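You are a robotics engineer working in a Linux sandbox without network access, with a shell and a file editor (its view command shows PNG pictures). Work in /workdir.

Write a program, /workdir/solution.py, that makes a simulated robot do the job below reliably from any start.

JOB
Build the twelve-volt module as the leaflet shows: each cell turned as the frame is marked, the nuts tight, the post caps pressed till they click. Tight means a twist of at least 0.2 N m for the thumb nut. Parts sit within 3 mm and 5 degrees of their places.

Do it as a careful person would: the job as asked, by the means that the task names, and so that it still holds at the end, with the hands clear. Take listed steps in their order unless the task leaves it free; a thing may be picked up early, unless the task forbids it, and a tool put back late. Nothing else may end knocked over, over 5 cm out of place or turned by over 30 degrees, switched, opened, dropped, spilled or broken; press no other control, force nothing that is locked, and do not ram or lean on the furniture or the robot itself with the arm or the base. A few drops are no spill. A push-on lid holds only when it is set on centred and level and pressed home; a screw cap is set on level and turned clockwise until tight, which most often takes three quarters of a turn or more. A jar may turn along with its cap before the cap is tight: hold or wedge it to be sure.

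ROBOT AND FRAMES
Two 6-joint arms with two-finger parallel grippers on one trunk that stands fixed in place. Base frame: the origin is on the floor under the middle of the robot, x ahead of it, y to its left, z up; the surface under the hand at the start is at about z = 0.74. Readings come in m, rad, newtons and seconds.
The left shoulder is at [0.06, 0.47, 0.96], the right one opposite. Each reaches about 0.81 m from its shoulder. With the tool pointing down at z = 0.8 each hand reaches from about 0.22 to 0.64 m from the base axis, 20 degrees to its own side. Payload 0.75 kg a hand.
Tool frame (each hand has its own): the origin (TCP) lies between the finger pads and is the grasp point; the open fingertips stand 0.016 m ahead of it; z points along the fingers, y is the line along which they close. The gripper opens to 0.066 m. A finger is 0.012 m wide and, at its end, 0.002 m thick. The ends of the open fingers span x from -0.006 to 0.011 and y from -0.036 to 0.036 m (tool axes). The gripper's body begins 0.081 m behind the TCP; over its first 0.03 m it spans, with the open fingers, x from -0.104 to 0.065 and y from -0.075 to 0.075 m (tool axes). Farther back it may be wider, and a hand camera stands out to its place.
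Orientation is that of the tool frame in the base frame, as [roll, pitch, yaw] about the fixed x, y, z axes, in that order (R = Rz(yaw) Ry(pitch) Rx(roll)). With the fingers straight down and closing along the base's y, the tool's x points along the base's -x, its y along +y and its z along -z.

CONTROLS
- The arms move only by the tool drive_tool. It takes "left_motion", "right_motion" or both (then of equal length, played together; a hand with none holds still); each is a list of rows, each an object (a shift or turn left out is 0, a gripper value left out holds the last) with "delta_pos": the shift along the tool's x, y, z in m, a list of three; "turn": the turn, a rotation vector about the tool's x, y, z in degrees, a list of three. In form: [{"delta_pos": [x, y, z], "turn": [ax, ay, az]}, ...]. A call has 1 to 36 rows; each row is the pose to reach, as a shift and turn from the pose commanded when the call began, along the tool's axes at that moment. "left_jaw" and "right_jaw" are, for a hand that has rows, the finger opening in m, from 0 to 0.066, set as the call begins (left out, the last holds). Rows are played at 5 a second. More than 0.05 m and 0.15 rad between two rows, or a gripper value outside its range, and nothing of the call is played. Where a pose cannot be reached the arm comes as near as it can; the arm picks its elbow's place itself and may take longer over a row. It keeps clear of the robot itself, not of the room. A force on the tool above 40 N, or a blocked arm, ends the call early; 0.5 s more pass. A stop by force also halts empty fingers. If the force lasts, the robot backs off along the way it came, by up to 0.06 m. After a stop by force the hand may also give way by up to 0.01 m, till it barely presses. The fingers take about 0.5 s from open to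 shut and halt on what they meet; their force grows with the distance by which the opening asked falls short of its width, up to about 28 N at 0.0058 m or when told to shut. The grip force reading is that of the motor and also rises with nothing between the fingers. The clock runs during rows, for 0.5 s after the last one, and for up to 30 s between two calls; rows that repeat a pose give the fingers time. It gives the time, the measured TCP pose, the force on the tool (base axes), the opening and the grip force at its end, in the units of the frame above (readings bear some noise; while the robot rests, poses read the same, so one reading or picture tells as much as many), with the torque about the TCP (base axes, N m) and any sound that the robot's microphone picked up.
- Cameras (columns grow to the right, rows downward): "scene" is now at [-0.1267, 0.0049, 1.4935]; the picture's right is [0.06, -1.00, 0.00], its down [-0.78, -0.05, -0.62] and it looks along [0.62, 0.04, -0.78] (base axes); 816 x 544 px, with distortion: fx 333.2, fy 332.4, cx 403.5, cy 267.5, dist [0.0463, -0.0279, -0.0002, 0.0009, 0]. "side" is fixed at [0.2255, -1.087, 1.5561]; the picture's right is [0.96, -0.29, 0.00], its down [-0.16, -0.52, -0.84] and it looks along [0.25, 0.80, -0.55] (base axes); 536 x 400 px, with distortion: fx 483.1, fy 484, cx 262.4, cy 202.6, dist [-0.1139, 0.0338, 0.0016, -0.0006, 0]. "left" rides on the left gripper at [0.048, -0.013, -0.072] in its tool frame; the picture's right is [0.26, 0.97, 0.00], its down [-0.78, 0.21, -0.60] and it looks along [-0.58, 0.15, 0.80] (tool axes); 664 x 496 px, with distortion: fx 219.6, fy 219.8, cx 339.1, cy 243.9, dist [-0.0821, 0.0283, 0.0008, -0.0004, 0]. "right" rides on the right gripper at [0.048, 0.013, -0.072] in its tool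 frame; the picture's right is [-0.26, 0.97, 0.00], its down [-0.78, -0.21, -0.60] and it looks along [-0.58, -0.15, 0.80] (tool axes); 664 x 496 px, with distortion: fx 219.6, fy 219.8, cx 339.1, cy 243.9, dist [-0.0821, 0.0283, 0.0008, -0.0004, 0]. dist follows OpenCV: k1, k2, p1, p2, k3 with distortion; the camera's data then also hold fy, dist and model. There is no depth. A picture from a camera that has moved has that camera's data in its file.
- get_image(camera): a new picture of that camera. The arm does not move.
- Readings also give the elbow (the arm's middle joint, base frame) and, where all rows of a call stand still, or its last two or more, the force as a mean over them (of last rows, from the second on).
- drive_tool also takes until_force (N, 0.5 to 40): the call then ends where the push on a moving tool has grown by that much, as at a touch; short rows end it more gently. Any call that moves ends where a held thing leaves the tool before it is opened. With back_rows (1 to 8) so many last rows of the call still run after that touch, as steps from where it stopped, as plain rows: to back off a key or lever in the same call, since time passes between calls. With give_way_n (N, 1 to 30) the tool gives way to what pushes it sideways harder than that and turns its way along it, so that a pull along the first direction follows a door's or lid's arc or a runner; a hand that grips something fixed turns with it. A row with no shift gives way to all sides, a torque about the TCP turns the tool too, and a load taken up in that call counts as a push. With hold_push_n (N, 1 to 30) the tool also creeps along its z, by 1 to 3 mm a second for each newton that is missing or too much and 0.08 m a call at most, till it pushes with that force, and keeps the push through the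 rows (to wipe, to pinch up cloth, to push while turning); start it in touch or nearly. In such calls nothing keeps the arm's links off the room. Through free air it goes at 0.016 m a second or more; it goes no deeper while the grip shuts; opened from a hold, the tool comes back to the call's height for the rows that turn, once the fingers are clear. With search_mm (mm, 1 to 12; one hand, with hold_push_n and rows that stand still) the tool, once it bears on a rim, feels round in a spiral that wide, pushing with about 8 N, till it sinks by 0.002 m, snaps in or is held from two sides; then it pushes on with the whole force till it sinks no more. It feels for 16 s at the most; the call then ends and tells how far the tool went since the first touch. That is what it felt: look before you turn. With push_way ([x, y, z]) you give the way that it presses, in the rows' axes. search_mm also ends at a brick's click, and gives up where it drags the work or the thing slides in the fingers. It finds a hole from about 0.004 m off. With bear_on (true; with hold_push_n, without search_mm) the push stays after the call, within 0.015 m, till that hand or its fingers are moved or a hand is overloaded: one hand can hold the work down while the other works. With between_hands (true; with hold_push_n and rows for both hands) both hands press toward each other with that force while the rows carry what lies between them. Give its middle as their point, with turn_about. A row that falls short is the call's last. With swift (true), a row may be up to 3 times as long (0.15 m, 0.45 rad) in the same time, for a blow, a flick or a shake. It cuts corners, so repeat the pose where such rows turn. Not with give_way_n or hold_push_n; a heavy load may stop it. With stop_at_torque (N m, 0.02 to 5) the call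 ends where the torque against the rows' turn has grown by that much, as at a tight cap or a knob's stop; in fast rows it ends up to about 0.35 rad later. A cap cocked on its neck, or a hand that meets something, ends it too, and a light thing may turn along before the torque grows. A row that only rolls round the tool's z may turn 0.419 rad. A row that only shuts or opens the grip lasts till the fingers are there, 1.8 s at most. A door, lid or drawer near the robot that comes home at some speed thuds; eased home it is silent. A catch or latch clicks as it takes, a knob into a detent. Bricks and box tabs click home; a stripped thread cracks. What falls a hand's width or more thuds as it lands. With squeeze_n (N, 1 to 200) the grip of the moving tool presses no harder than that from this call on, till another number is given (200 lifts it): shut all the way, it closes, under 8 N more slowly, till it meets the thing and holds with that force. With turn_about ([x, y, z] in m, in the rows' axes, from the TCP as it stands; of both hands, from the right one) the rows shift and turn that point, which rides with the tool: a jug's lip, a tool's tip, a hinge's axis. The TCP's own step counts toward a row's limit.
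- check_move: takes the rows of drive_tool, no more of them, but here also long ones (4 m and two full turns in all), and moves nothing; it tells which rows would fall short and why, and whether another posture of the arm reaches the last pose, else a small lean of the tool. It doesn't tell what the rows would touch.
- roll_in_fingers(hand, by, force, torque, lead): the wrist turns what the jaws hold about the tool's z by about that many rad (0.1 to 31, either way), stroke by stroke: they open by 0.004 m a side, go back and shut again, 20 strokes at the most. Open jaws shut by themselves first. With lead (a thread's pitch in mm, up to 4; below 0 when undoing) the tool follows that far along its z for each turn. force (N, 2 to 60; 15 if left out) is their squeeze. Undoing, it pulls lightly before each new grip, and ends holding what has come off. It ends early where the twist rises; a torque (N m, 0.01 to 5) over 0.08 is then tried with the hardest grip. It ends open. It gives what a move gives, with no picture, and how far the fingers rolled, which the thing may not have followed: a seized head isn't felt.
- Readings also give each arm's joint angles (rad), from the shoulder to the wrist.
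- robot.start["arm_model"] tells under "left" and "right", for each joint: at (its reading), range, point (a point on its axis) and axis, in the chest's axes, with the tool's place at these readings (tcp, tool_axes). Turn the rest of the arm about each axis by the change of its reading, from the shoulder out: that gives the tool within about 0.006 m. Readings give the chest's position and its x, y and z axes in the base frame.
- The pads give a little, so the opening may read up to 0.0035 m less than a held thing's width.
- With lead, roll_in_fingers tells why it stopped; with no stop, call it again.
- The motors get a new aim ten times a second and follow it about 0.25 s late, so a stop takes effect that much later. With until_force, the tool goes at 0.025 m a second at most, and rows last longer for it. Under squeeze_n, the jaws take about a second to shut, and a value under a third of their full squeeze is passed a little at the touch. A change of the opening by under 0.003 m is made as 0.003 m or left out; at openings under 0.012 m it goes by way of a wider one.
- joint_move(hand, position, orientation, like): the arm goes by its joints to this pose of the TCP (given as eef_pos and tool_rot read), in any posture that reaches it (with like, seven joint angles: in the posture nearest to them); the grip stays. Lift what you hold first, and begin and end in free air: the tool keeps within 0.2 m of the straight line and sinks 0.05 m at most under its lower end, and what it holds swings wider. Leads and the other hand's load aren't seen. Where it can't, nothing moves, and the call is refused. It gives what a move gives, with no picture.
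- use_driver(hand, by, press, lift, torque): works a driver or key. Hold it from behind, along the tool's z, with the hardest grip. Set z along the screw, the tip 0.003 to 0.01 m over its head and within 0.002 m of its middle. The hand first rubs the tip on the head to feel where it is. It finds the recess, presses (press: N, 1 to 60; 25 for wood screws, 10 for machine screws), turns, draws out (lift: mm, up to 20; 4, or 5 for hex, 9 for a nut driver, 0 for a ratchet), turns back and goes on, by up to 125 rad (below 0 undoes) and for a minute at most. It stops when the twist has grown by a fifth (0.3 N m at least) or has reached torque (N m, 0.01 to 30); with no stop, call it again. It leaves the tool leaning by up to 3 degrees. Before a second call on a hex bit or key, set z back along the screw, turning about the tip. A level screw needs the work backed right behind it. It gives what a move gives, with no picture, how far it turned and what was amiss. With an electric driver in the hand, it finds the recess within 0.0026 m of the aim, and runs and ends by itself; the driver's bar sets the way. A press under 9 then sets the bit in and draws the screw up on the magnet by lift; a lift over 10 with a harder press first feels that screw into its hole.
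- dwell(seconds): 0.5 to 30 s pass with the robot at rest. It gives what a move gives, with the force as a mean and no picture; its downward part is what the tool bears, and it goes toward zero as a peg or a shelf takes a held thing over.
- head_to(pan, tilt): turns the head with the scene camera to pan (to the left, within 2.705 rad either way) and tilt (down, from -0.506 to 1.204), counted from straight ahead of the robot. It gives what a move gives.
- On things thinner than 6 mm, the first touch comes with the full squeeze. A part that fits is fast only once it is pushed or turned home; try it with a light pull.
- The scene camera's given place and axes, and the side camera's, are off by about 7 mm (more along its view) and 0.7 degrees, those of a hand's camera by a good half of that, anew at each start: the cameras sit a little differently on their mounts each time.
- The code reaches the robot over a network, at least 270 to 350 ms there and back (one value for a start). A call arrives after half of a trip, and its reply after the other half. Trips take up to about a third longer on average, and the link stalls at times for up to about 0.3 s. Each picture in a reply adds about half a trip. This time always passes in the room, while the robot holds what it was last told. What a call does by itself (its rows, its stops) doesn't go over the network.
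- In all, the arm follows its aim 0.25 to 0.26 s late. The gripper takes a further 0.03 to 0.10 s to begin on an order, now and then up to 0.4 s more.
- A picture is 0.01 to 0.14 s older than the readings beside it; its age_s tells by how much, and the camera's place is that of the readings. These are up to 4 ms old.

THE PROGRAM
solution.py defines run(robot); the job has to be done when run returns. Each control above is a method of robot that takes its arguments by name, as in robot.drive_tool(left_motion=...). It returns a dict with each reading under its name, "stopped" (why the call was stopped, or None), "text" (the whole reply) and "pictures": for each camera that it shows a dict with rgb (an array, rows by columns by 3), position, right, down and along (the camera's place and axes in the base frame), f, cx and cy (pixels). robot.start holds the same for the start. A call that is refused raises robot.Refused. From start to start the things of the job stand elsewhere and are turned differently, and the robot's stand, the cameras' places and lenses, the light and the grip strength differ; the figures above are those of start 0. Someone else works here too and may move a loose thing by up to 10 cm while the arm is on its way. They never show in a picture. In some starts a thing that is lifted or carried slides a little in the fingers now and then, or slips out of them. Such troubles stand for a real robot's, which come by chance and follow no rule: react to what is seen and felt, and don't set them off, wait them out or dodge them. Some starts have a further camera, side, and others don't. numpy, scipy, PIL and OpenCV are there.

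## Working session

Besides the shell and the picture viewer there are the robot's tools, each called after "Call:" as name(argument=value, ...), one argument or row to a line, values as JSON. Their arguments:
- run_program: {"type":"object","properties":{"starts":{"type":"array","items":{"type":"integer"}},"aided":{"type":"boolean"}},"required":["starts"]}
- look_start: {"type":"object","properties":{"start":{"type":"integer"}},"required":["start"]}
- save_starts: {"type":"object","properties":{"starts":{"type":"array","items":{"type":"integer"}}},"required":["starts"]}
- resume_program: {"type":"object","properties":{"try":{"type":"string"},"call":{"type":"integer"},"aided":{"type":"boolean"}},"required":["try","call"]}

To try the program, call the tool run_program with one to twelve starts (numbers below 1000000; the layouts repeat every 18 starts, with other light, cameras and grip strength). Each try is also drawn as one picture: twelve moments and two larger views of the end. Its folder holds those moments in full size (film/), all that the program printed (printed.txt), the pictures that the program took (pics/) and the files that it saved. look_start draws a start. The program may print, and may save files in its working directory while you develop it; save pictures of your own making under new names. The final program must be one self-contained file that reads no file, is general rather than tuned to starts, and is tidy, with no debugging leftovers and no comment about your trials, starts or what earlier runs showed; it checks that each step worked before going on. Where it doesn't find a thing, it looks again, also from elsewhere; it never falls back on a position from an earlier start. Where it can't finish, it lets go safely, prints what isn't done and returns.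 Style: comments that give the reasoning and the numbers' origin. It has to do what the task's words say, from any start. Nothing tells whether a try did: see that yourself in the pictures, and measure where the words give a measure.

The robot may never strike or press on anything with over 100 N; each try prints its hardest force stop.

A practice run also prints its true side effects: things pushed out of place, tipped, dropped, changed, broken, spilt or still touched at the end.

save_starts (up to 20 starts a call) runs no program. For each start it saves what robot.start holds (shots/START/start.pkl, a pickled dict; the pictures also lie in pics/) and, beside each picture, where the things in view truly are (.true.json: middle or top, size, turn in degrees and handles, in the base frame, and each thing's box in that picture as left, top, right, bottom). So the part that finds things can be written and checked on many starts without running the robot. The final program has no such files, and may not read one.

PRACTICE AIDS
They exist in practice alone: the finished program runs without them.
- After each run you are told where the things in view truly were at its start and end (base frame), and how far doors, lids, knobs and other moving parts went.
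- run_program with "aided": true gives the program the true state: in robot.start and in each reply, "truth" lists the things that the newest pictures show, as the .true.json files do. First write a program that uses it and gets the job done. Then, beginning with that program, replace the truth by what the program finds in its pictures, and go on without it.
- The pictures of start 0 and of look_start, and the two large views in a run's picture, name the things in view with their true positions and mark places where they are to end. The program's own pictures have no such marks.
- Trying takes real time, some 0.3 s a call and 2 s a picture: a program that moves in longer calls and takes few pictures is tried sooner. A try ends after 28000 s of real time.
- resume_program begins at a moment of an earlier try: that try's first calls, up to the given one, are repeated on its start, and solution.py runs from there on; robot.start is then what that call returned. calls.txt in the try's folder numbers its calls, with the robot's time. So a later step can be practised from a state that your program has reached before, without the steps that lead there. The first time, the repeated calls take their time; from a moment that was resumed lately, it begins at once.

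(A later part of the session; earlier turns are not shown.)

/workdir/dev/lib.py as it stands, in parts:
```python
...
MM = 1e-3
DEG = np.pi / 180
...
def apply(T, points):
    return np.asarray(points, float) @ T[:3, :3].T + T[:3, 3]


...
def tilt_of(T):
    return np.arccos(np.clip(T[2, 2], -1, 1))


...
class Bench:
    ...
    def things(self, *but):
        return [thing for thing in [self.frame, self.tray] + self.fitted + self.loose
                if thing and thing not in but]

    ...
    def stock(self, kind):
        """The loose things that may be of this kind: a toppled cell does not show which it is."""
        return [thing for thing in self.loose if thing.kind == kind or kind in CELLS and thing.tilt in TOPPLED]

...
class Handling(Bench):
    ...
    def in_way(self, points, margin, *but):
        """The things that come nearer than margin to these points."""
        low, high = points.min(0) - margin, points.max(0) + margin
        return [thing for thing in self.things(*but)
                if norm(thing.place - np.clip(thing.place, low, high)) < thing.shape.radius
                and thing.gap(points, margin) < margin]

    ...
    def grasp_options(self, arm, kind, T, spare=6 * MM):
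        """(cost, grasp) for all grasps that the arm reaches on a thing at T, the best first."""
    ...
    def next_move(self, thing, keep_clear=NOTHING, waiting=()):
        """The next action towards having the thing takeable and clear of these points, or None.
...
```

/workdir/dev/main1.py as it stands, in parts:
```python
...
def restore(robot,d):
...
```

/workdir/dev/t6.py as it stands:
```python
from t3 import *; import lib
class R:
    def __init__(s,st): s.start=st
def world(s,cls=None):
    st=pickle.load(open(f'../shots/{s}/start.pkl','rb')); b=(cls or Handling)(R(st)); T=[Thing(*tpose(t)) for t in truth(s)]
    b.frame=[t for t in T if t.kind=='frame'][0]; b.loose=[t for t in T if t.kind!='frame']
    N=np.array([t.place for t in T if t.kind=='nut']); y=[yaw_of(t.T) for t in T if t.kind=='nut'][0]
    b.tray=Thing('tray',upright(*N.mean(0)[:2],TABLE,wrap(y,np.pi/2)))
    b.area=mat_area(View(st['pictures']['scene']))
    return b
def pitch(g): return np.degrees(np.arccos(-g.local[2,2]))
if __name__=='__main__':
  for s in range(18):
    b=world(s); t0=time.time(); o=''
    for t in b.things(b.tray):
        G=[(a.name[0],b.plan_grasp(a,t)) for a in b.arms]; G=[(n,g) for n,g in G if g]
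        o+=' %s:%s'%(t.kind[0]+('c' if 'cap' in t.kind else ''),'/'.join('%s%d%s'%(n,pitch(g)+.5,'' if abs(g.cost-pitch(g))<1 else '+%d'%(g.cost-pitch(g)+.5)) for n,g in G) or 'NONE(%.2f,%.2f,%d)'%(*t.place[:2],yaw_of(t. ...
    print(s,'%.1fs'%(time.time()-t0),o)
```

```bash
cd /workdir; cat src/e_arm.py src/f_bench.py
```

```text
# ------------------------------------------------------------------ the arms

# Lengths and ranges are those of the robot's arm model, less a margin for the joints' play.
# The joints: waist, shoulder, elbow, forearm roll, wrist pitch, tool roll. A wrist pitch near
# zero is left out, since the two rolls line up there.
SHOULDERS = {'left': (0.06, 0.47, 0.96), 'right': (0.06, -0.47, 0.96)}
UPPER_ARM, FOREARM, HAND = np.array([0.0595, 0, 0.3]), 0.3, 0.1998
LOWEST = np.array([-2.0, -1.2, 0.3, -2.0, 0.3, -2.95])
HIGHEST = np.array([2.0, 1.2, 2.7, 2.0, 2.12, 2.95])
REACH = 0.598               # from shoulder to wrist; 0.606 is the straight arm
FULL_SQUEEZE = 200          # the value of squeeze_n that lifts its limit
DECK = (0.215, 0.83)        # the front and top of the robot's own deck, with the room that it keeps
BODY_CORNERS = MM * np.array(list(itertools.product((-104, 65), (-75, 75), [-81])))
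DOWN = np.diag([-1., 1, -1])


def hand_pose(p, yaw=0.0, lean=(0, 0, 0)):
    """Fingers down and closing along y, then turned by yaw, then leant by a rotation vector."""
    return pose(rot(lean) @ rot_z(yaw) @ DOWN, p)


def lean_of(T):
    axis = np.cross([0, 0, -1], T[:3, 2])
    return axis / np.sinc(np.arccos(np.clip(-T[2, 2], -1, 1)) / np.pi)


class Arm:
    """Kinematics and motion. Poses are true ones, as far as the joints' offsets are known."""

    def __init__(self, robot, name):
        self.robot, self.name, self.shoulder = robot, name, np.array(SHOULDERS[name])
        self.offsets = np.zeros(6)          # true joint angles less their readings
        # What it holds, by which grasp, and how that sat in the hand when the jaws shut.
        self.held = self.grasp = self.gripped = self.partner = None
        self.clicked, self.squeeze = False, FULL_SQUEEZE
        self.note(robot.start)
        self.lose_track()
        self.told_mount = inv(self.tool) @ told_pose(robot.start['pictures'][name])
        self.mount = self.told_mount

    def chain(self, q):
        """The tool's pose, and a point on and the direction of each joint's axis."""
        upper = rot_z(q[0]) @ rot_y(q[1])
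        fore = upper @ rot_y(q[2]) @ rot_z(q[3])
        R = fore @ rot_y(q[4]) @ rot_z(q[5])
        elbow = self.shoulder + upper @ UPPER_ARM
        wrist = elbow + FOREARM * fore[:, 2]
        return (pose(R, wrist + HAND * R[:, 2]),
                np.array([self.shoulder, self.shoulder, elbow, wrist, wrist, wrist]),
                np.array([[0, 0, 1], upper[:, 1], upper[:, 1], fore[:, 2], fore[:, 1], R[:, 2]]))

    def forward(self, q):
        return self.chain(q)[0]

    def wrist(self, T):
        return T[:3, 3] - HAND * T[:3, 2] - self.shoulder

    def inverse(self, T):
        """Joint angles for a pose, with the elbow up."""
        w, upper = self.wrist(T), norm(UPPER_ARM)
        crank = np.arctan2(UPPER_ARM[0], UPPER_ARM[2])
        bend = np.arccos(np.clip((w @ w - upper ** 2 - FOREARM ** 2) / (2 * upper * FOREARM), -1, 1))
        waist = np.arctan2(w[1], w[0])
        shoulder = (np.arctan2(norm(w[:2]), w[2]) - crank
                    - np.arctan2(FOREARM * np.sin(bend), upper + FOREARM * np.cos(bend)))
        M = (rot_z(waist) @ rot_y(shoulder + bend + crank)).T @ T[:3, :3]
        return np.array([waist, shoulder, bend + crank, np.arctan2(M[1, 2], M[0, 2]),
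                         np.arccos(np.clip(M[2, 2], -1, 1)), np.arctan2(M[2, 1], -M[2, 0])])

    def readings_for(self, T):
        q = self.inverse(T) - self.offsets
        return np.r_[q[:5], wrap(q[5])]

    def reaches(self, T, spare=0.0):
        x, _, z = apply(T, BODY_CORNERS).T
        # Below the deck's top, the hand also needs room to come in at a slant.
        if norm(self.wrist(T)) > REACH - spare or ((z < DECK[1]) & (x < DECK[0] + 0.45 * (DECK[1] - z))).any():
            return False
        q = self.readings_for(T)
        return ((q > LOWEST + spare) & (q < HIGHEST - spare)).all()

    def leant_into_reach(self, T):
        """T, leant about the TCP just enough to keep the wrist within its bend and its reach."""
        while T[2, 2] > -0.99 and self.readings_for(T)[4] > HIGHEST[4]:
            T = nudged(T, np.r_[0, 0, 0, -0.03 * lean_of(T)])
        if norm(self.wrist(T)) <= REACH:
            return T
        out = T[:3, 3] - self.shoulder
        allowed = np.arccos(min(1, (out @ out + HAND ** 2 - REACH ** 2) / (2 * HAND * norm(out))))
        axis = np.cross(T[:3, 2], out)
        excess = np.arccos(T[:3, 2] @ out / norm(out)) - allowed
        return nudged(T, np.r_[0, 0, 0, axis / norm(axis) * excess])

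    def sway(self, point):
        """How a pose at this point, riding on the tool, changes with each joint (6 x 6)."""
        _, points, axes = self.chain(self.angles + self.offsets)
        return np.c_[np.cross(axes, point - points), axes].T

    @property
    def tool(self):
        return self.forward(self.angles + self.offsets)

    @property
    def laden(self):
        """Only the cells weigh enough to matter."""
        return self.held is not None and 'cell' in self.held.kind

    @property
    def holding(self):
        """Whether the thing that it took is still between the fingers."""
        return self.held is not None and abs(self.width - self.grasp.width) < 6 * MM

    def load(self):
        """What the hand holds, as a list of (shape, pose)."""
        return [(self.held.shape, self.tool @ self.held.local)] if self.held else []

    def note(self, reply):
        R = Rotation.from_euler('xyz', reply[self.name + '_tool_rot']).as_matrix()
        self.angles = self.inverse(pose(R, reply[self.name + '_eef_pos']))
        self.width, self.posture = reply[self.name + '_width'], reply[self.name + '_joint angles']
        self.clicked |= any(sound in str(reply.get('heard')) for sound in ('snap', 'click'))
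        return reply

    def lose_track(self):
        """The robot has set the command itself: about where the hand is, less its sag."""
        self.aim, self.adrift = self.angles - 0.75 * self.play(self.angles).mean(0), True

    def regain_track(self):
        """In free air: makes the command known again, since all rows count from it."""
        if self.adrift:
            self.jump(self.forward(self.aim + self.offsets))

    def play(self, q):
        """Reading less command of each joint after it has risen (row 0) and fallen (row 1).

        Sag and friction grow with a joint's load: with the hand's lever on it, and with a cell's
        weight. The factors (mrad, and mrad per metre) are fitted to the joints' readings.
        """
        T, points, _ = self.chain(q)
        out = np.array([np.cos(q[0]), np.sin(q[0]), 0])
        shoulder, elbow = (T[:3, 3] - HAND / 2 * T[:3, 2] - points[1:3]) @ out
        rising = [-2.4, (26 + 20 * self.laden) * shoulder - 8, (9 * self.laden - 7) * elbow, -2.6, -3.3, -3.2]
        falling = [2.4, (74 + 37 * self.laden) * shoulder + 8, (12 * self.laden + 51) * elbow, 2.6, 4.7, 3.2]
        return 1e-3 * np.array([rising, falling])

    def unwound_yaw(self, T):
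        """The tool's yaw, counted so that a turn between two of them stays in the roll's range."""
        q = self.readings_for(T)
        return q[0] - q[5] + wrap(yaw_of(rot(-lean_of(T)) @ T[:3, :3] @ DOWN) - q[0] + q[5])

    def line(self, A, B, pace, ease=False):
        """Poses on the straight way from A to B, pace apart; with ease, closer at the end."""
        a, b = (np.r_[T[:3, 3], self.unwound_yaw(T), lean_of(T)] for T in (A, B))
        n = int(max(norm((b - a)[:3]) / pace, norm((b - a)[3:]) / 0.135)) + 1
        steps = np.arange(1., n + 1)
        if ease:
            steps = np.r_[steps[:-1], n - 0.25, n]
        return [self.leant_into_reach(hand_pose(c[:3], c[3], c[4:]))
                for c in a + np.outer(steps / n, b - a)]

    def drive(self, aims, jaw=None, **options):
        """Commands these joint angles in turn, in as many rows and calls as the limits ask."""
        steps = [self.aim]
        for aim in aims:
            d = difference(self.forward(aim), self.forward(steps[-1]))
            # A nearly straight arm has to go slowly: its joints' drag would read as a force
            # along it, great enough to stop the call.
            stride = (min(aim[2], steps[-1][2]) - 0.2) * np.array([0.02, 0.04] if self.laden else [0.07, 0.07])
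            n = int(max(norm(d[:3]) / 0.048, norm(d[3:]) / 0.147, *np.abs(aim - steps[-1])[1:3] / stride)) + 1
            steps += list(np.linspace(steps[-1], aim, n + 1)[1:])
        for first in range(1, len(steps), 36):
            reply = self.send(steps[first:first + 36], jaw, **options)
            if reply['stopped']:
                break
        return reply

    def send(self, aims, jaw=None, squeeze=FULL_SQUEEZE, **options):
        """One call, with a row for each of these sets of joint angles."""
        back = inv(self.forward(self.aim))
        rows = [{'delta_pos': M[:3, 3].round(7).tolist(), 'turn': (rotvec(M[:3, :3]) / DEG).round(5).tolist()}
                for M in (back @ self.forward(aim) for aim in aims)]
        if jaw is not None:
            options[self.name + '_jaw'] = float(np.clip(jaw, 0, 0.066))
        if squeeze != self.squeeze:
            options['squeeze_n'] = squeeze
        reply = self.note(self.robot.drive_tool(**{self.name + '_motion': rows}, **options))
        self.aim, self.squeeze = aims[-1], squeeze
        if 'out of reach' in reply['text']:
            reply['stopped'] = reply['stopped'] or 'a row was out of reach'
        if reply['stopped'] or 'hold_push_n' in options:
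            self.lose_track()
        if reply['stopped']:
            self.partner.note(reply)
            self.partner.lose_track()
        return reply

    def roll(self, angle, step=0.41, jaw=None, **options):
        """Turns the last joint alone to this angle, after two rows' time for the jaws."""
        angles = np.linspace(self.aim[5], angle, int(abs(angle - self.aim[5]) / step) + 2)
        angles = angles[1:] if jaw is None else np.r_[angles[0], angles]
        return self.send([np.r_[self.aim[:5], a] for a in angles], jaw, **options)

    def follow(self, goals, pace=0.04, **options):
        """Goes through the goals, with each joint's command ahead of it by its play."""
        aims, aim, anchor, way, start = [], self.aim, self.angles, np.zeros(6), self.tool
        pace = min(pace, 0.02) if self.laden else pace
        for goal in goals:
            for k, T in enumerate(self.line(start, goal, pace, ease=goal is goals[-1])):
                q = self.readings_for(T)
                moved = np.abs(q - anchor) > 1e-3
                way = np.where(moved, np.sign(q - anchor), way)
                aim = np.where(way == 0, aim, q - np.where(way > 0, *self.play(q)))
                # Take up the slack first, or the joints would not set off together.
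                slack = np.where(way == 0, aim, aim - (q - anchor))
                if k == 0 and np.abs(slack - (aims[-1] if aims else self.aim)).max() > 0.01:
                    aims.append(slack)
                aims.append(aim)
                anchor = np.where(moved, q, anchor)
            start = goal
        reply = self.drive(aims, **options)
        LOG.append(dict(what='follow', arm=self.name, q=self.angles, aim=self.aim, want=q, way=way, adrift=self.adrift, held=self.held and self.held.kind, call=CALLS[0]))  # DEV
        return reply

    def move(self, *goals, within=None, **options):
        """A free move, repeated while the TCP ends farther than within from the last goal.

        Each call ends about 0.7 mm off along each axis, at random.
        """
        for _ in range(5):
            stopped = self.follow(goals, **options)['stopped']
            if stopped:
                raise Setback(f'the {self.name} arm stopped: {stopped}')
            miss = difference(self.leant_into_reach(goals[-1]), self.tool)
            if within is None or max(norm(miss[:3]), 0.06 * norm(miss[3:])) < within:
                return
            goals = goals[-1:]

    def jump(self, T):
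        """A move by joints, in free air."""
        aim = self.readings_for(T)
        goal = self.forward(aim)
        self.note(self.robot.joint_move(
            hand=self.name, position=goal[:3, 3].tolist(), like=[float(a) for a in self.posture],
            orientation=Rotation.from_matrix(goal[:3, :3]).as_euler('xyz').tolist()))
        self.aim, self.adrift = aim, False

    def relax(self):
        """Commands the pose where the hand is, so that it no longer presses or pulls."""
        self.drive([self.angles - self.play(self.angles).mean(0)])

    def jaws(self, width, **options):
        return self.drive([self.aim] * 2, jaw=width, **options)

    def look(self):
        picture = self.robot.get_image(camera=self.name)['pictures'][self.name]
        self.angles = self.inverse(told_pose(picture) @ inv(self.told_mount))
        view = View(picture, self.tool @ self.mount)
        view.hide_fingers(self.tool, self.width)
        LOG.append(dict(what='look', arm=self.name, camera=view.camera, tool=self.tool, width=self.width, q=self.angles, call=CALLS[0]))  # DEV
        return view

    def calibrate_camera(self):
        """Finds how the camera sits on the hand from the fingertips' edges at three openings."""
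        # The task gives the camera's errors: some 4 mm and 0.4 degrees.
        fit = Fit(np.eye(4), np.diag(np.repeat([4 * MM, 0.4 * DEG], 3) ** 2))
        for width, spans in ((0.066, (24, 12, 5, 2)), (0.045, (5, 2)), (0.024, (5, 2))):
            if abs(self.width - width) > MM:
                self.jaws(width)
            view = self.look()
            view.camera, view.hidden[:] = self.told_mount, 0
            fingers = [(SHAPES['finger -'], upright(0, -self.width / 2, 0)),
                       (SHAPES['finger +'], upright(0, self.width / 2, 0))]
            fit = refine(view, fit.T, fingers, fit.covariance, spans=spans)
            say('fingers', self.name, fit.support, fit.T[:3, 3] / MM)  # DEV
            if fit.support < 0.5:
                raise Setback('the fingertips do not show clearly')
        self.mount = inv(fit.T) @ self.told_mount


# ------------------------------------------------------------------ what stands where

CELLS = ('cell', 'red-post cell', 'black-post cell')
KIT = {'red-post cell': 1, 'black-post cell': 1, 'cell': 2, 'link': 3, 'nut': 6,
       'red cap': 1, 'black cap': 1}
FLOORS = {'mat': TABLE, 'tray': TABLE + 4 * MM}
MIDDLE = np.array([0.5, 0, TABLE])


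class Thing:
    def __init__(self, kind, T, floor='mat'):
        self.kind, self.T, self.floor = kind, T, floor
        self.local = None       # its pose in the hand that holds it, or on the frame
        self.turned = 0.0       # how far a nut has been run down, in rad

    @property
    def shape(self):
        return SHAPES[self.kind]

    @property
    def place(self):
        return self.T[:3, 3]

    @property
    def tilt(self):
        return min((UPRIGHT,) + self.shape.falls, key=lambda tilt: norm(tipped(tilt)[2] - self.T[2, :3]))
< truncated lines 306-360 >
...= self.area = self.landmark = None
        self.loose, self.fitted = [], []
        self.ghosts = []        # (kind, place) of what was sighted from afar, but not from close by
        self.head_error = np.eye(4)
        # Covariance of both arms' joint offsets and of the frame's x, y and yaw. The offsets
        # are those that put the fingers some millimetres and 2 to 6 degrees off, as is told.
        self.belief = np.diag(np.r_[np.tile([.02, .008, .008, .04, .025, .04], 2), 0, 0, 0] ** 2)

    def things(self, *but):
        return [thing for thing in [self.frame, self.tray] + self.fitted + self.loose
                if thing and thing not in but]

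    def bodies(self, *but):
        return [(thing.shape, thing.T) for thing in self.things(*but)]

    def set_frame(self, T):
        self.frame.T = T
        for thing in self.fitted:
            thing.T = T @ thing.local

    def module(self):
        return [(SHAPES['frame'], np.eye(4))] + [(thing.shape, thing.local) for thing in self.fitted]

    def stock(self, kind):
        """The loose things that may be of this kind: a toppled cell does not show which it is."""
        return [thing for thing in self.loose if thing.kind == kind or kind in CELLS and thing.tilt in TOPPLED]

    # ---- all that a picture shows

    def gather(self, view, kind, count, near=MIDDLE, radius=0.7, floor='mat', tilts=(UPRIGHT,)):
        """Up to count things of this kind round near, in places that nothing known takes up."""
        near = np.r_[near[:2], FLOORS[floor]]
        spotted = [T for tilt in tilts if count > 0 for _, T in
                   spot(view, SHAPES[kind], near, radius, count=2 * count + 2, floor=floor, area=self.area, tilt=tilt)]
        parts, found = self.module() if kind == 'frame' else None, []
        for score, thing in sorted((rate(view, kind, T, floor, parts) for T in spotted), key=lambda pair: -pair[0]):
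            thing.kind = kind_of_cell(view, thing.T) if kind == 'cell' else kind
            core = apply(thing.T, 0.7 * thing.shape.cage + 0.15 * (thing.shape.low + thing.shape.high))
            free = all(other.gap(core, MM) > 0 for other in found + self.things())
            # A part on the module also looks like one on the mat behind it.
            sight = apply(thing.T, (0, 0, thing.shape.high[2])) - view.eye
            free &= cast([(part.shape, part.T) for part in self.fitted], view.eye, sight[None] / norm(sight))[0][0] > norm(sight)
            ghost = any(what == thing.kind and norm(place - thing.place) < 0.02 for what, place in self.ghosts)
            say('   seen', thing.kind, score, thing.place * 1e3, thing.tilt, free, ghost)  # DEV
            if score > 0.25 and (kind == 'frame' or free and not ghost) and len(found) < count:
                found.append(thing)
        return found

    def take_stock(self, view, kind, near=MIDDLE, radius=0.7):
        """Adds those missing parts of this kind that the picture shows to the loose ones."""
        kinds = CELLS if kind in CELLS else (kind,)

        def missing():
            known = self.fitted + self.loose + [arm.held for arm in self.arms if arm.held]
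            return sum(KIT[each] for each in kinds) - sum(thing.kind in kinds for thing in known)

        for tilts in ((UPRIGHT,), SHAPES[kind].falls):
            if kind not in CELLS and self.tray and (kind == 'nut' or UPRIGHT not in tilts):
                self.loose += self.gather(view, kind, missing(), self.tray.place, 0.09, 'tray', tilts + (UPRIGHT,))
            self.loose += self.gather(view, kinds[0], missing(), near, radius, 'mat', tilts)

    # ---- from the head

    def head_view(self):
        picture = self.robot.get_image(camera='scene')['pictures']['scene']
        view = View(picture, self.head_error @ told_pose(picture))
        LOG.append(dict(what='scene', camera=view.camera, call=CALLS[0]))  # DEV
        return view

    def survey(self):
        """Finds the frame, the tray and all loose parts anew."""
        view = self.head_view()
        self.area, self.tray, self.loose = mat_area(view), None, []
        for frame in self.gather(view, 'frame', 1):
            self.frame = self.frame or frame
            self.set_frame(frame.T)
        self.tray = next(iter(self.gather(view, 'tray', 1)), None)
        for kind in ('cell', 'link', 'red cap', 'black cap', 'nut'):
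            self.take_stock(view, kind)
        if len(self.loose + self.fitted) != 15: say('NOTE survey', {kind: len(self.stock(kind)) for kind in KIT if self.stock(kind)})  # DEV

    def calibrate_head(self):
        """Sets the head's camera right by the frame, which the hands have placed much better."""
        view, known = self.head_view(), upright(*self.frame.place[:2], TABLE, yaw_of(self.frame.T))
        sway = np.eye(6)
        sway[:3, 3:] = np.cross(np.eye(3), known[:3, 3] - view.eye).T
        # The task gives the camera's errors: some 7 mm and 0.7 degrees, or 5 cm at worst on the bench.
        doubt = sway @ np.diag(np.repeat([7 * MM, 0.7 * DEG], 3) ** 2) @ sway.T
        for seen in self.gather(view, 'frame', 1, known[:3, 3], 0.05):
            fit = refine(view, seen.T, self.module(), doubt, spans=(3, 2, 2), prior=known)
            say('head', fit.support, difference(known, fit.T) * [1e3, 1e3, 1e3, 57, 57, 57])  # DEV
            if fit.support > 0.6 and norm(difference(known, fit.T)[3:]) < 4 * DEG:
                self.head_error = known @ inv(fit.T) @ self.head_error
                return
        raise Setback('the head does not see the frame where the hands did')

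    # ---- from the hands

    def joints_of(self, arm):
        first = 6 * self.arms.index(arm)
        return slice(first, first + 6)

    def doubt(self, arm, T, across, turn):
        """Covariance of where a thing that stands at about T appears to this hand's camera."""
        J, joints = arm.sway(T[:3, 3]), self.joints_of(arm)
        own = np.array([across, across, 1.5 * MM, 0.5 * DEG, 0.5 * DEG, turn])
        return J @ self.belief[joints, joints] @ J.T + np.diag(own ** 2)

    def learn_offsets(self, arm, fit):
        """Kalman step: the frame stands level on the bench, and still unless it was moved."""
        H = np.zeros((6, 15))
        H[:, self.joints_of(arm)] = -arm.sway(fit.T[:3, 3])
        H[[0, 1, 5], [12, 13, 14]] = 1
        # What constant offsets leave unexplained: the joints give a little under load.
        noise = fit.covariance + np.diag(np.repeat([1.2 * MM, 0.3 * DEG], 3) ** 2)
        for _ in range(2):
            if self.landmark is None:
                self.landmark = upright(*fit.T[:2, 3], TABLE, yaw_of(fit.T))
                self.belief[12:], self.belief[:, 12:] = 0, 0
                self.belief[12:, 12:] = np.diag([0.1, 0.1, 0.5]) ** 2
            miss = difference(fit.T, self.landmark)
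            weight = np.linalg.inv(H @ self.belief @ H.T + noise)
            say('   learn', arm.name, miss * [1e3, 1e3, 1e3, 57, 57, 57], miss @ weight @ miss)  # DEV
            if miss @ weight @ miss < 30:
                break
            self.landmark = None
        else:
            return fit.T
        gain = self.belief @ H.T @ weight
        step, before = gain @ miss, arm.tool
        self.belief -= gain @ H @ self.belief
        for each in self.arms:
            each.offsets = each.offsets + step[self.joints_of(each)]
        self.landmark = nudged(self.landmark, np.r_[step[12:14], 0, 0, 0, step[14]])
        return arm.tool @ inv(before) @ fit.T

    def search(self, arm, view, thing, parts, others):
        """The best fit of the thing: where it was last, then ever farther from there."""
        def merit(fit):
            colour = resemblance(view, thing.shape, fit.T[:3, :3], fit.T[None, :3, 3], thing.floor)[0]
            return fit.support * max(colour, 0.01) ** 0.5 * (fit.count >= 20)

        best = refine(view, thing.T, parts, self.doubt(arm, thing.flush, 5 * MM, 3 * DEG), others,
                      thing.floor, spans=(8, 4, 2), prior=thing.flush)
        say('   direct', thing.kind, best.support, best.count, difference(best.T, thing.T) * [1e3, 1e3, 1e3, 57, 57, 57])  # DEV
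        # From afar, a small part looks much the same however it lies; a cell does not.
        tilts = (UPRIGHT,) + thing.shape.falls * (thing.kind not in CELLS or thing.tilt != UPRIGHT)
        # A right fit finds over 0.8 of its edges. The frame loses more of them from close by,
        # and through the parts' play on it.
        enough = 0.58 if thing is self.frame else 0.7
        # Whoever else works here may have moved it by 10 cm.
        for radius, swing, doubtful in ((0.03, 15 * DEG, enough + 0.12 * (thing is not self.frame)), (0.14, np.pi, enough)):
            if best.support > doubtful:
                break
            spotted = [pair for tilt in tilts for pair in spot(
                view, thing.shape, thing.ground, radius + 0.02 * (tilt != thing.tilt), thing.heading,
                swing if tilt == thing.tilt else np.pi, 3, thing.floor, tilt=tilt)]
            starts = [T for colour, T in sorted(spotted, key=lambda pair: -pair[0])[:7]
                      if colour > 0.1 and all(norm(other.place - T[:3, 3]) > 0.02 for other in self.loose if other is not thing)]
            if thing.kind in CELLS:
                starts = [jostle(view, T, parts, 14 * MM, 12 * DEG, others) for T in [thing.flush] + starts]
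            for T in starts:
                fit = refine(view, T, parts, self.doubt(arm, T, 6 * MM, 5 * DEG), others, thing.floor, spans=(12, 7, 4, 2))
                say('   spot', radius, merit(fit), fit.support, fit.count, Thing(thing.kind, fit.T).tilt, difference(fit.T, thing.T)[:3] * 1e3)  # DEV
                best = fit if merit(fit) > 1.1 * merit(best) else best
        LOG.append(dict(what='fit', kind=thing.kind, T=best.T, prior=thing.T, support=best.support, count=best.count, call=CALLS[0], parts=names(parts), others=names(others), floor=thing.floor))  # DEV
        if best.support < enough - 0.17 or best.count < 20:
            self.ghosts.append((thing.kind, thing.place))
            raise Setback(f'the {thing.kind} is not to be seen')
        return best

    def find(self, arm, view, thing):
        """Updates a loose thing's pose from a hand's picture; returns how far it changed."""
        before = copy.copy(thing)
        thing.T = self.search(arm, view, thing, [(thing.shape, np.eye(4))], self.bodies(thing)).T
        if thing.kind in CELLS:
            thing.kind = kind_of_cell(view, thing.T)
        if thing.kind != before.kind or norm(thing.T[2, :3] - before.T[2, :3]) > 10 * DEG:
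            raise Moved(f'the {before.kind} is not what or not as it seemed')
        return norm(thing.place - before.place)

    def find_frame(self, arm, view):
        """Updates the frame's pose from a hand's picture; returns how far it changed."""
        others = self.bodies(self.frame, *self.fitted) + arm.load()
        before = self.frame.place
        fit = self.search(arm, view, self.frame, self.module(), others)
        self.set_frame(self.learn_offsets(arm, fit) if fit.support > 0.7 and not arm.held else fit.T)
        view.camera = arm.tool @ arm.mount
        return norm(self.frame.place - before)

    def focus(self, arm, view, seat):
        """Fits the module to the cells under this seat alone: each has a millimetre's play."""
        cells = [thing for thing in self.fitted
                 if thing.kind in CELLS and abs(thing.local[1, 3] - seat[1, 3]) < 0.6 * PITCH]
        fit = refine(view, self.frame.T, [(cell.shape, cell.local) for cell in cells],
                     np.repeat([1.0 * MM, 0.2 * DEG], 3), self.bodies(*cells) + arm.load(), spans=(3, 2)) if cells else None
        if fit and fit.support > 0.6:
            say('   focus', fit.support, fit.count, (apply(fit.T, seat[:3, 3]) - apply(self.frame.T, seat[:3, 3])) * 1e3)  # DEV
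            self.set_frame(fit.T)

    def find_fitted(self, arm, view, thing):
        """The pose of a part on its seat or up to a nut's thread above it; None if it isn't there."""
        self.focus(arm, view, thing.local)
        spread = np.r_[MM, MM, 3 * MM, np.full(3, 1.5 * DEG)]
        fits = [refine(view, shifted(thing.T, [0, 0, lift]), [(thing.shape, np.eye(4))], spread, self.bodies(thing))
                for lift in (0, 4 * MM, 8 * MM)]
        best = max(fits, key=lambda fit: fit.support)
        LOG.append(dict(what='fit', kind=thing.kind, T=best.T, prior=thing.T, support=best.support, count=best.count, call=CALLS[0], parts=[(thing.kind, np.eye(4))], others=names(self.bodies(thing)), floor='mat'))  # DEV
        colour = resemblance(view, thing.shape, best.T[:3, :3], best.T[None, :3, 3], None)[0]
        say('   inspect', thing.kind, best.support, best.count, difference(best.T, thing.T) * [1e3, 1e3, 1e3, 57, 57, 57], colour)  # DEV
        # An empty seat has edges too, but not the part's colours.
        return best.T if best.support > 0.55 and best.support * colour > 0.2 else None

    def find_held(self, arm, view):
        """Updates how the held thing sits in the hand; returns whether the picture shows it."""
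        thing, tool = arm.held, arm.tool
        # The pads fix its y, roll and yaw; along them it can slide, and pitch about them.
        sway = np.kron(np.eye(2), tool[:3, :3])
        sway[:3, 3:] = np.cross(tool[:3, :3].T, tool[:3, :3] @ (thing.local[:3, 3] - PAD)).T
        doubt = sway @ np.diag(np.r_[2.5 * MM, 0.5 * MM, 2.5 * MM, 0.7 * DEG, 4 * DEG, 0.7 * DEG] ** 2) @ sway.T
        known, best, best_merit = tool @ thing.local, Fit(None), 0
        for slide, pitch, span in [(0, 0, 4)] + list(itertools.product((0, 7 * MM), np.array([0, 12, -12, 26, -26]) * DEG, [12])):
            start = tool @ pose(rot_y(pitch), PAD + [0, 0, slide]) @ pose(p=-PAD) @ thing.local
            fit = refine(view, start, [(thing.shape.crown, np.eye(4))], doubt, self.bodies(), spans=(span, 6, 3, 2),
                         prior=start if slide or pitch else tool @ arm.gripped)
            # A dark part's outline is easily mistaken for a shadow's, which would put the part
            # nearer to the camera: so a change has to be paid for with more support.
            change = difference(fit.T, known)
            merit = fit.support - 0.04 * np.sqrt(change @ np.linalg.solve(doubt, change))
            if merit > best_merit:
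                best, best_merit = fit, merit
            if best_merit > 0.62:
                break
        say('   held', thing.kind, best.support, best.count, best.support and difference(inv(tool) @ best.T, thing.local) * [1e3, 1e3, 1e3, 57, 57, 57])  # DEV
        LOG.append(dict(what='fit', kind=thing.kind, held=True, T=best.T, prior=tool @ thing.local, support=best.support, count=best.count, call=CALLS[0], parts=[(thing.kind, np.eye(4))], others=names(self.bodies()), floor='mat'))  # DEV
        if best.support > 0.55:
            thing.local = inv(tool) @ best.T
        return best.support > 0.55
```

```bash
cd /workdir; ls runs | tail -15; cat dev/main1.py dev/full.py; cat dev/t7.py
```

```text
031_start10
032_start10
033_start7
034_start0
034_start11
034_start12
034_start14
034_start15
034_start17
034_start40
034_start43
034_start46
034_start5
034_start8
034_start9
def snapshot(job):
    th=job.things()+[a.held for a in job.arms if a.held]
    ix=lambda t: None if t is None else th.index(t)
    return dict(things=[dict(t.__dict__) for t in th], frame=ix(job.frame), tray=ix(job.tray), loose=[ix(t) for t in job.loose], fitted=[ix(t) for t in job.fitted],
        job={k:v for k,v in job.__dict__.items() if k not in('robot','left','right','arms','frame','tray','loose','fitted')},
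        arms=[({k:(v.__dict__ if k=='grasp' and v else v) for k,v in a.__dict__.items() if k not in('robot','held','partner')},ix(a.held)) for a in job.arms], call=CALLS[0])
def restore(robot,d):
    job=Job.__new__(Job); job.robot=robot; job.__dict__.update(d['job']); th=[]; job.__dict__.setdefault('ghosts',[]); job.__dict__.setdefault('head_error',pose(p=d['job'].get('scene_shift',np.zeros(3)))); job.__dict__.setdefault('done',len(d['fitted']))
    for t in d['things']: x=Thing.__new__(Thing); x.__dict__.update(t); th.append(x); x.__dict__.setdefault('turned',0.0); x.__dict__.setdefault('floor','tray' if x.kind=='nut' and x.place[1]<-.03 else 'mat')
    g=lambda i: None if i is None else th[i]
    job.frame,job.tray,job.loose,job.fitted=g(d['frame']),g(d['tray']),[g(i) for i in d['loose']],[g(i) for i in d['fitted']]; arms=[]
    for a,h in d['arms']: x=Arm.__new__(Arm); x.__dict__.update(a); x.robot=robot; x.held=g(h); x.__dict__.setdefault('clicked',False); x.__dict__.setdefault('squeeze',200); x.__dict__.setdefault('gripped',x.held and x.held.local); x.__dict__.setdefault('grasp',None); arms.append(x)
    for x in arms:
        if x.grasp: g=Grasp.__new__(Grasp); g.tilt=g.then=UPRIGHT; g.__dict__.update(x.grasp); x.grasp=g
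    job.left,job.right=job.arms=tuple(arms); job.left.partner,job.right.partner=job.right,job.left; CALLS[0]=d['call']
    return job
def checkpoint(job,tag):
    if not SAY[0]: return
    pickle.dump(snapshot(job),open('ck_%d.pkl'%CALLS[0],'wb')); say('CHECKPOINT',tag,len(job.fitted))
def truth_now(job,kinds=None):
    return [(t['name'][:9],t['centre'],t['yaw'],t['tilt']) for t in job.robot.truth or [] if not kinds or any(k in t['name'] for k in kinds)]
RESUME=None
def harness(robot,body):
    import base64,zlib
    SAY[0]=open('say.txt','w'); spy=Spy(robot)
    try:
        job=restore(spy,pickle.loads(zlib.decompress(base64.b64decode(RESUME)))) if RESUME else Job(spy)
        if RESUME and 'left_eef_pos' in robot.start:
            for a in job.arms: a.note(robot.start)
        body(job); print('ended well at',CLOCK[0],CALLS[0])
    except BaseException as e:
        say(traceback.format_exc()); print('FAILED',repr(e)[:200],CLOCK[0],CALLS[0])
    dump()
def run(robot): harness(robot,Job.build)
"""planning dry run: t7.py [seed...]; seeds >= 100 are made-up layouts"""
from t6 import *
import lib,sys
out=[]
lib.say=lambda *a: None
rng=np.random.default_rng(0)
def noisy(T,mm,deg=1): return nudged(T,np.r_[rng.normal(0,mm*1e-3,2),0,0,0,rng.normal(0,deg*DEG)])
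class Dry(Job):
    def take(s,arm,thing,grasp,fine=False): s.loose.remove(thing); arm.held=thing; arm.grasp=grasp; thing.local=inv(grasp.local); out.append('%s%d:%s'%(arm.name[0],pitch(grasp)+.5,thing.kind[:5]))
    def set_down(s,arm,spot): t=arm.held; arm.held=None; t.T=noisy(spot,1.5); s.loose.append(t); out[-1]+='>(%d,%d)'%tuple(spot[:2,3]*100+.5)
    def draw(s,arm,thing,grasp,way): out.append('%s%d:%s(%d,%d)~(%d,%d)'%(arm.name[0],pitch(grasp)+.5,thing.kind[:5],*thing.place[:2]*100+.5,*way[-1][:2,3]*100+.5)); thing.T=noisy(way[-1],2.5)
    def drag(s,arm,grasp,way): s.set_frame(noisy(way[-1],5,2.5)); out.append('DRAG%s%d(%d,%d)'%(arm.name[0],pitch(grasp)+.5,*way[-1][:2,3]*100+.5))
    def look_for(s,kind): pass
def shuffle(b,moved):
    """cells and caps anew, as the real layouts have them; one thing moved by up to 10 cm"""
    F=b.frame.place
    def put(t,f):
        for _ in range(300):
            T=f(); cage=apply(T,t.shape.cage)
            if not b.in_way(cage,.025,t) and depth_in(b.area,cage).min()>.01 and cage[:,0].max()<(.72 if abs(T[1,3]-F[1])<.22 else .8): t.T=T; return
    if moved>=1:
        cells=[t for t in b.loose if t.kind in CELLS]
        for t in cells: t.old=t.T; t.T=upright(2,2,TABLE)
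        for t in cells:
            put(t,lambda: upright(rng.uniform(.46,.74),t.old[1,3]+rng.uniform(-.04,.04),TABLE,np.pi*(abs(yaw_of(t.old))>1.5)+rng.uniform(-36,36)*DEG))
            if t.place[0]>1: t.T=t.old
    if moved>=2:
        t=rng.choice(b.things(b.tray)); a=rng.uniform(0,7); T0=t.T
        def f(): a=rng.uniform(0,2*np.pi); return nudged(T0,np.r_[rng.uniform(.03,.1)*np.array([np.cos(a),np.sin(a)]),0,0,0,rng.uniform(-.3,.3)])
        put(t,f); out.append('[%s moved]'%t.kind)
if __name__=='__main__':
  for s in map(int,sys.argv[1:]) if sys.argv[1:] else range(18):
    rng=np.random.default_rng(s); b=world(s%100%18,Dry); t0=time.time(); out.clear(); shuffle(b,s//100); start=[(t.kind[:5],*(t.place[:2]*100).round().astype(int).tolist(),int(yaw_of(t.T)/DEG)) for t in b.things() if t.kind in CELLS+('frame',)]
    try:
        for kind,seat in STEPS:
            b.slide_frame(); b.fetch(kind); t=b.left.held; b.left.held=None; t.local=seat; t.T=b.frame.T@seat; b.fitted.append(t); out[-1]='|' if kind in CELLS else ''
    except Setback as e: out.append('FAIL '+str(e)+' '+str(start)); pickle.dump([(t.kind,t.T) for t in b.things()],open(f'/tmp/fail{s}.pkl','wb'))
    if os.environ.get('Q') and 'FAIL' not in out[-1]: print('%d:%d/%.0fs'%(s,sum(o[:1] in('l','r','D') and not('nut' in o or 'link' in o) for o in out),time.time()-t0),end=' ',flush=True); continue
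    print('\n'*bool(os.environ.get('Q')),s,'%.1fs'%(time.time()-t0),' '.join(o for o in out if o and not('nut' in o or 'link' in o) or 'FAIL' in o),flush=True)
```

```bash
cd /workdir; sed -n 25,88p src/f_bench.py; cat dev/t6.py | head -40; cat dev/rl.py; cat dev/mk.py
```

```text
    def tilt(self):
        return min((UPRIGHT,) + self.shape.falls, key=lambda tilt: norm(tipped(tilt)[2] - self.T[2, :3]))

    @property
    def heading(self):
        return yaw_of(self.T[:3, :3] @ tipped(self.tilt).T)

    @property
    def ground(self):
        """The point of its floor under it."""
        return np.r_[self.place[:2], FLOORS[self.floor]]

    @property
    def flush(self):
        """Its pose, were it to lie flush on its floor."""
        return self.shape.laid(self.tilt, self.ground, self.heading)

    @property
    def level(self):
        """Its pose without the slight slant that a single picture leaves uncertain."""
        T = pose(self.flush[:3, :3], self.place)
        return T if norm(T[2, :3] - self.T[2, :3]) < 4 * DEG else self.T

    def gap(self, points, enough):
        return self.shape.gap(apply(inv(self.T), points), enough)


def rate(view, kind, T, floor, parts=None):
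    """A score up to 1.2 for a part of this kind near T in the head's picture, and that part."""
    shape = SHAPES[kind]
    parts = parts or [(shape, np.eye(4))]
    if kind == 'cell':
        # Its colours leave a cell's pose more uncertain than the edges can pull in.
        T = jostle(view, T, parts, 16 * MM, 16 * DEG)
    fit = refine(view, T, parts, [4 * MM, 4 * MM, 0.1 * MM, 1e-3, 1e-3, 0.1], floor=floor, spans=(3, 2))
    colour = resemblance(view, shape, fit.T[:3, :3], fit.T[None, :3, 3], floor)[0]
    return colour * (fit.support + 0.2), Thing(kind, fit.T, floor)


def kind_of_cell(view, T):
    """The kind whose colours agree best with the picture where either post would stand."""
    points = [(x + 5.5 * MM * np.cos(a), 5.5 * MM * np.sin(a), z) for x in (-STUD_X, STUD_X)
              for a in np.arange(8) * 45 * DEG for z in np.linspace(PAD_TOP + 2 * MM, POST_TOP - 2 * MM, 5)]
    uv = view.project(apply(T, points))
    u, v = np.int32(np.round(uv[view.shows(uv)])).T
    rays, seen = view.rays(np.c_[u, v]), colour_codes(view)[v, u]
    return max(CELLS, key=lambda kind: AGREEMENT[cast([(SHAPES[kind], T)], view.eye, rays)[1], seen].sum())


class Bench:
    """The things on the bench and the two arms, and the looking that keeps both up to date."""

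    def __init__(self, robot):
        self.robot = robot
        self.left, self.right = self.arms = Arm(robot, 'left'), Arm(robot, 'right')
        self.left.partner, self.right.partner = self.right, self.left
        self.frame = self.tray = self.area = self.landmark = None
        self.loose, self.fitted = [], []
        self.ghosts = []        # (kind, place) of what was sighted from afar, but not from close by
        self.head_error = np.eye(4)
        # Covariance of both arms' joint offsets and of the frame's x, y and yaw. The offsets
        # are those that put the fingers some millimetres and 2 to 6 degrees off, as is told.
        self.belief = np.diag(np.r_[np.tile([.02, .008, .008, .04, .025, .04], 2), 0, 0, 0] ** 2)

from t3 import *; import lib
class R:
    def __init__(s,st): s.start=st
def world(s,cls=None):
    st=pickle.load(open(f'../shots/{s}/start.pkl','rb')); b=(cls or Handling)(R(st)); T=[Thing(*tpose(t)) for t in truth(s)]
    b.frame=[t for t in T if t.kind=='frame'][0]; b.loose=[t for t in T if t.kind!='frame']
    N=np.array([t.place for t in T if t.kind=='nut']); y=[yaw_of(t.T) for t in T if t.kind=='nut'][0]
    b.tray=Thing('tray',upright(*N.mean(0)[:2],TABLE,wrap(y,np.pi/2)))
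    b.area=mat_area(View(st['pictures']['scene']))
    return b
def pitch(g): return np.degrees(np.arccos(-g.local[2,2]))
if __name__=='__main__':
  for s in range(18):
    b=world(s); t0=time.time(); o=''
    for t in b.things(b.tray):
        G=[(a.name[0],b.plan_grasp(a,t)) for a in b.arms]; G=[(n,g) for n,g in G if g]
        o+=' %s:%s'%(t.kind[0]+('c' if 'cap' in t.kind else ''),'/'.join('%s%d%s'%(n,pitch(g)+.5,'' if abs(g.cost-pitch(g))<1 else '+%d'%(g.cost-pitch(g)+.5)) for n,g in G) or 'NONE(%.2f,%.2f,%d)'%(*t.place[:2],yaw_of(t.T)/DEG))
    print(s,'%.1fs'%(time.time()-t0),o)
from util import *; import pickle,os
from lib import *
np.set_printoptions(precision=1,suppress=True,linewidth=200)
class Run:
    def __init__(s,name):
        s.dir=f'/workdir/runs/{name}'; d=pickle.load(open(s.dir+'/log.pkl','rb')); s.log=d['log']; s.rep={r['call']:r for r in d['replies']}
        calls=[c for c,r in s.rep.items() if r['name']=='get_image']; fs=sorted(f for f in glob.glob(s.dir+'/pics/*.png') if not os.path.basename(f).startswith('000'))
        fs.sort(key=lambda f:int(os.path.basename(f).split('_')[0])); s.files=dict(zip(calls[::-1],fs[::-1])); s.looks={l['call']:l for l in s.log if l['what'] in('look','scene')}
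    def view(s,call):
        l=s.looks[call]; v=View(load(s.files[call]),l['camera'])
        if 'tool' in l: v.hide_fingers(l['tool'],l['width'])
        return v
    def fits(s,call): return [l for l in s.log if l['what']=='fit' and l['call']==call]
    def truth(s,call): return s.rep[call]['reply'].get('truth') or []
class FakeRobot: start=pickle.load(open('/workdir/shots/0/start.pkl','rb'))
ARM={n:Arm(FakeRobot,n) for n in('left','right')}
"""mk.py RUN CKCALL body.py [aimcall]: dev solution that resumes from a checkpoint (embedded)."""
import sys,pickle,base64,subprocess,zlib
run,ck,body=sys.argv[1:4]
d=pickle.load(open(f'/workdir/runs/{run}/ck_{ck}.pkl','rb'))
if len(sys.argv)>4:
    c=int(sys.argv[4]); L=pickle.load(open(f'/workdir/runs/{run}/log.pkl','rb'))['log']
    for k,n in enumerate(('left','right')):
        f=[l for l in L if l['what']=='follow' and l['arm']==n and l['call']<=c]
        if f: d['arms'][k][0]['aim']=f[-1]['aim']
    d['call']=c
open('/tmp/ck.py','w').write('\nRESUME=%r\n'%base64.b64encode(zlib.compress(pickle.dumps(d))).decode())
subprocess.run(['python3','/workdir/build.py','dev','/workdir/dev/main1.py','/tmp/ck.py',body])
```

```bash
cd /workdir/dev; cat > t13.py <<'E'
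"""t13.py RUN CK: planner's view of a checkpoint"""
import sys,pickle,os
from lib import *
import lib
lib.say=lambda *a: None
exec(open('main1.py').read().split('def checkpoint')[0])
def load(run,ck):
    return restore(None,pickle.load(open(f'../runs/{run}/ck_{ck}.pkl','rb')))
if __name__=='__main__':
    j=load(sys.argv[1],sys.argv[2])
    np.set_printoptions(precision=0,suppress=True)
    for t in j.things(*j.fitted): print(t.kind,t.place*1e3,round(t.heading/DEG),t.tilt,t.floor,round(tilt_of(t.T)/DEG))
    for t in j.stock(sys.argv[3]):
        print('--',t.place*1e3)
        for a in j.arms:
            o=j.grasp_options(a,t.kind,t.level)
            print(a.name,len(o))
            for c,g in o[:8]: print('   ',round(c),g.width,[x.kind for x in j.in_way(apply(t.level,g.approach),5*MM,t,j.tray)])
        print(j.next_move(t))
E
python3 t13.py 034_start15 245 link; ls ../runs/034_start9/*.pkl; python3 t13.py 034_start9 324 link
```

```text
frame [407. 171. 739.] 8 (0, 0, 0) mat 0
tray [ 531. -215.  740.] -20 (0, 0, 0) mat 0
link [ 659. -380.  740.] -22 (0, 0, 0) mat 0
link [ 725. -324.  740.] -31 (0, 0, 0) mat 0
nut [ 487. -252.  744.] 0 (0, 0, 0) tray 0
nut [ 535. -269.  744.] 0 (0, 0, 0) tray 0
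nut [ 553. -223.  744.] 0 (0, 0, 0) tray 0
nut [ 522. -159.  744.] 0 (0, 0, 0) tray 0
nut [ 504. -205.  744.] 0 (0, 0, 0) tray 0
nut [ 570. -176.  744.] 0 (0, 0, 0) tray 0
black cap [322. 541. 740.] 90 (0, 0, 0) mat 0
red cap [321. 479. 740.] 0 (0, 0, 0) mat 0
-- [ 659. -380.  740.]
left 0
right 26
    20 0.019 []
    22 0.019 []
    25 0.019 []
    28 0.016 []
    31 0.019 []
    33 0.016 []
    37 0.019 []
    39 0.016 []
functools.partial(<bound method Handling.carry of <lib.Job object at 0x7f34f3de2f90>>, <lib.Arm object at 0x7f34db25f9d0>, <lib.Thing object at 0x7f34f3def020>, <lib.Grasp object at 0x7f34db29be30>, array([[ 1.,  0.,  0.,  0.],
       [ 0.,  1.,  0., -0.],
       [ 0.,  0.,  1.,  1.],
       [ 0.,  0.,  0.,  1.]]))
-- [ 725. -324.  740.]
left 0
right 0
None
../runs/034_start9/ck_127.pkl
../runs/034_start9/ck_134.pkl
../runs/034_start9/ck_147.pkl
../runs/034_start9/ck_154.pkl
../runs/034_start9/ck_176.pkl
../runs/034_start9/ck_183.pkl
../runs/034_start9/ck_209.pkl
../runs/034_start9/ck_216.pkl
../runs/034_start9/ck_240.pkl
../runs/034_start9/ck_246.pkl
../runs/034_start9/ck_271.pkl
../runs/034_start9/ck_277.pkl
../runs/034_start9/ck_286.pkl
../runs/034_start9/ck_306.pkl
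../runs/034_start9/ck_324.pkl
../runs/034_start9/ck_330.pkl
../runs/034_start9/ck_331.pkl
../runs/034_start9/ck_332.pkl
../runs/034_start9/ck_333.pkl
../runs/034_start9/ck_334.pkl
../runs/034_start9/ck_335.pkl
../runs/034_start9/ck_336.pkl
../runs/034_start9/ck_54.pkl
../runs/034_start9/log.pkl
frame [388. 159. 740.] -2 (0, 0, 0) mat 0
tray [ 503. -283.  740.] 3 (0, 0, 0) mat 0
link [ 548. -263.  754.] -176 (0, 90, 0) tray 90
red cap [318. 518. 740.] 0 (0, 0, 0) mat 0
black cap [320. 458. 740.] 0 (0, 0, 0) mat 0
nut [ 472. -234.  744.] 0 (0, 0, 0) tray 0
nut [ 475. -284.  744.] 0 (0, 0, 0) tray 0
nut [ 530. -330.  744.] 0 (0, 0, 0) tray 0
nut [ 478. -333.  744.] 0 (0, 0, 0) tray 0
nut [ 524. -231.  744.] 0 (0, 0, 0) tray 0
nut [320. -21. 740.] -15 (0, 0, 0) mat 0
-- [ 548. -263.  754.]
left 0
right 26
    254 0.0132 []
    256 0.0132 []
    265 0.0132 []
    267 0.0132 []
    271 0.0132 []
    273 0.0132 []
    277 0.0132 []
    278 0.0132 []
None
```

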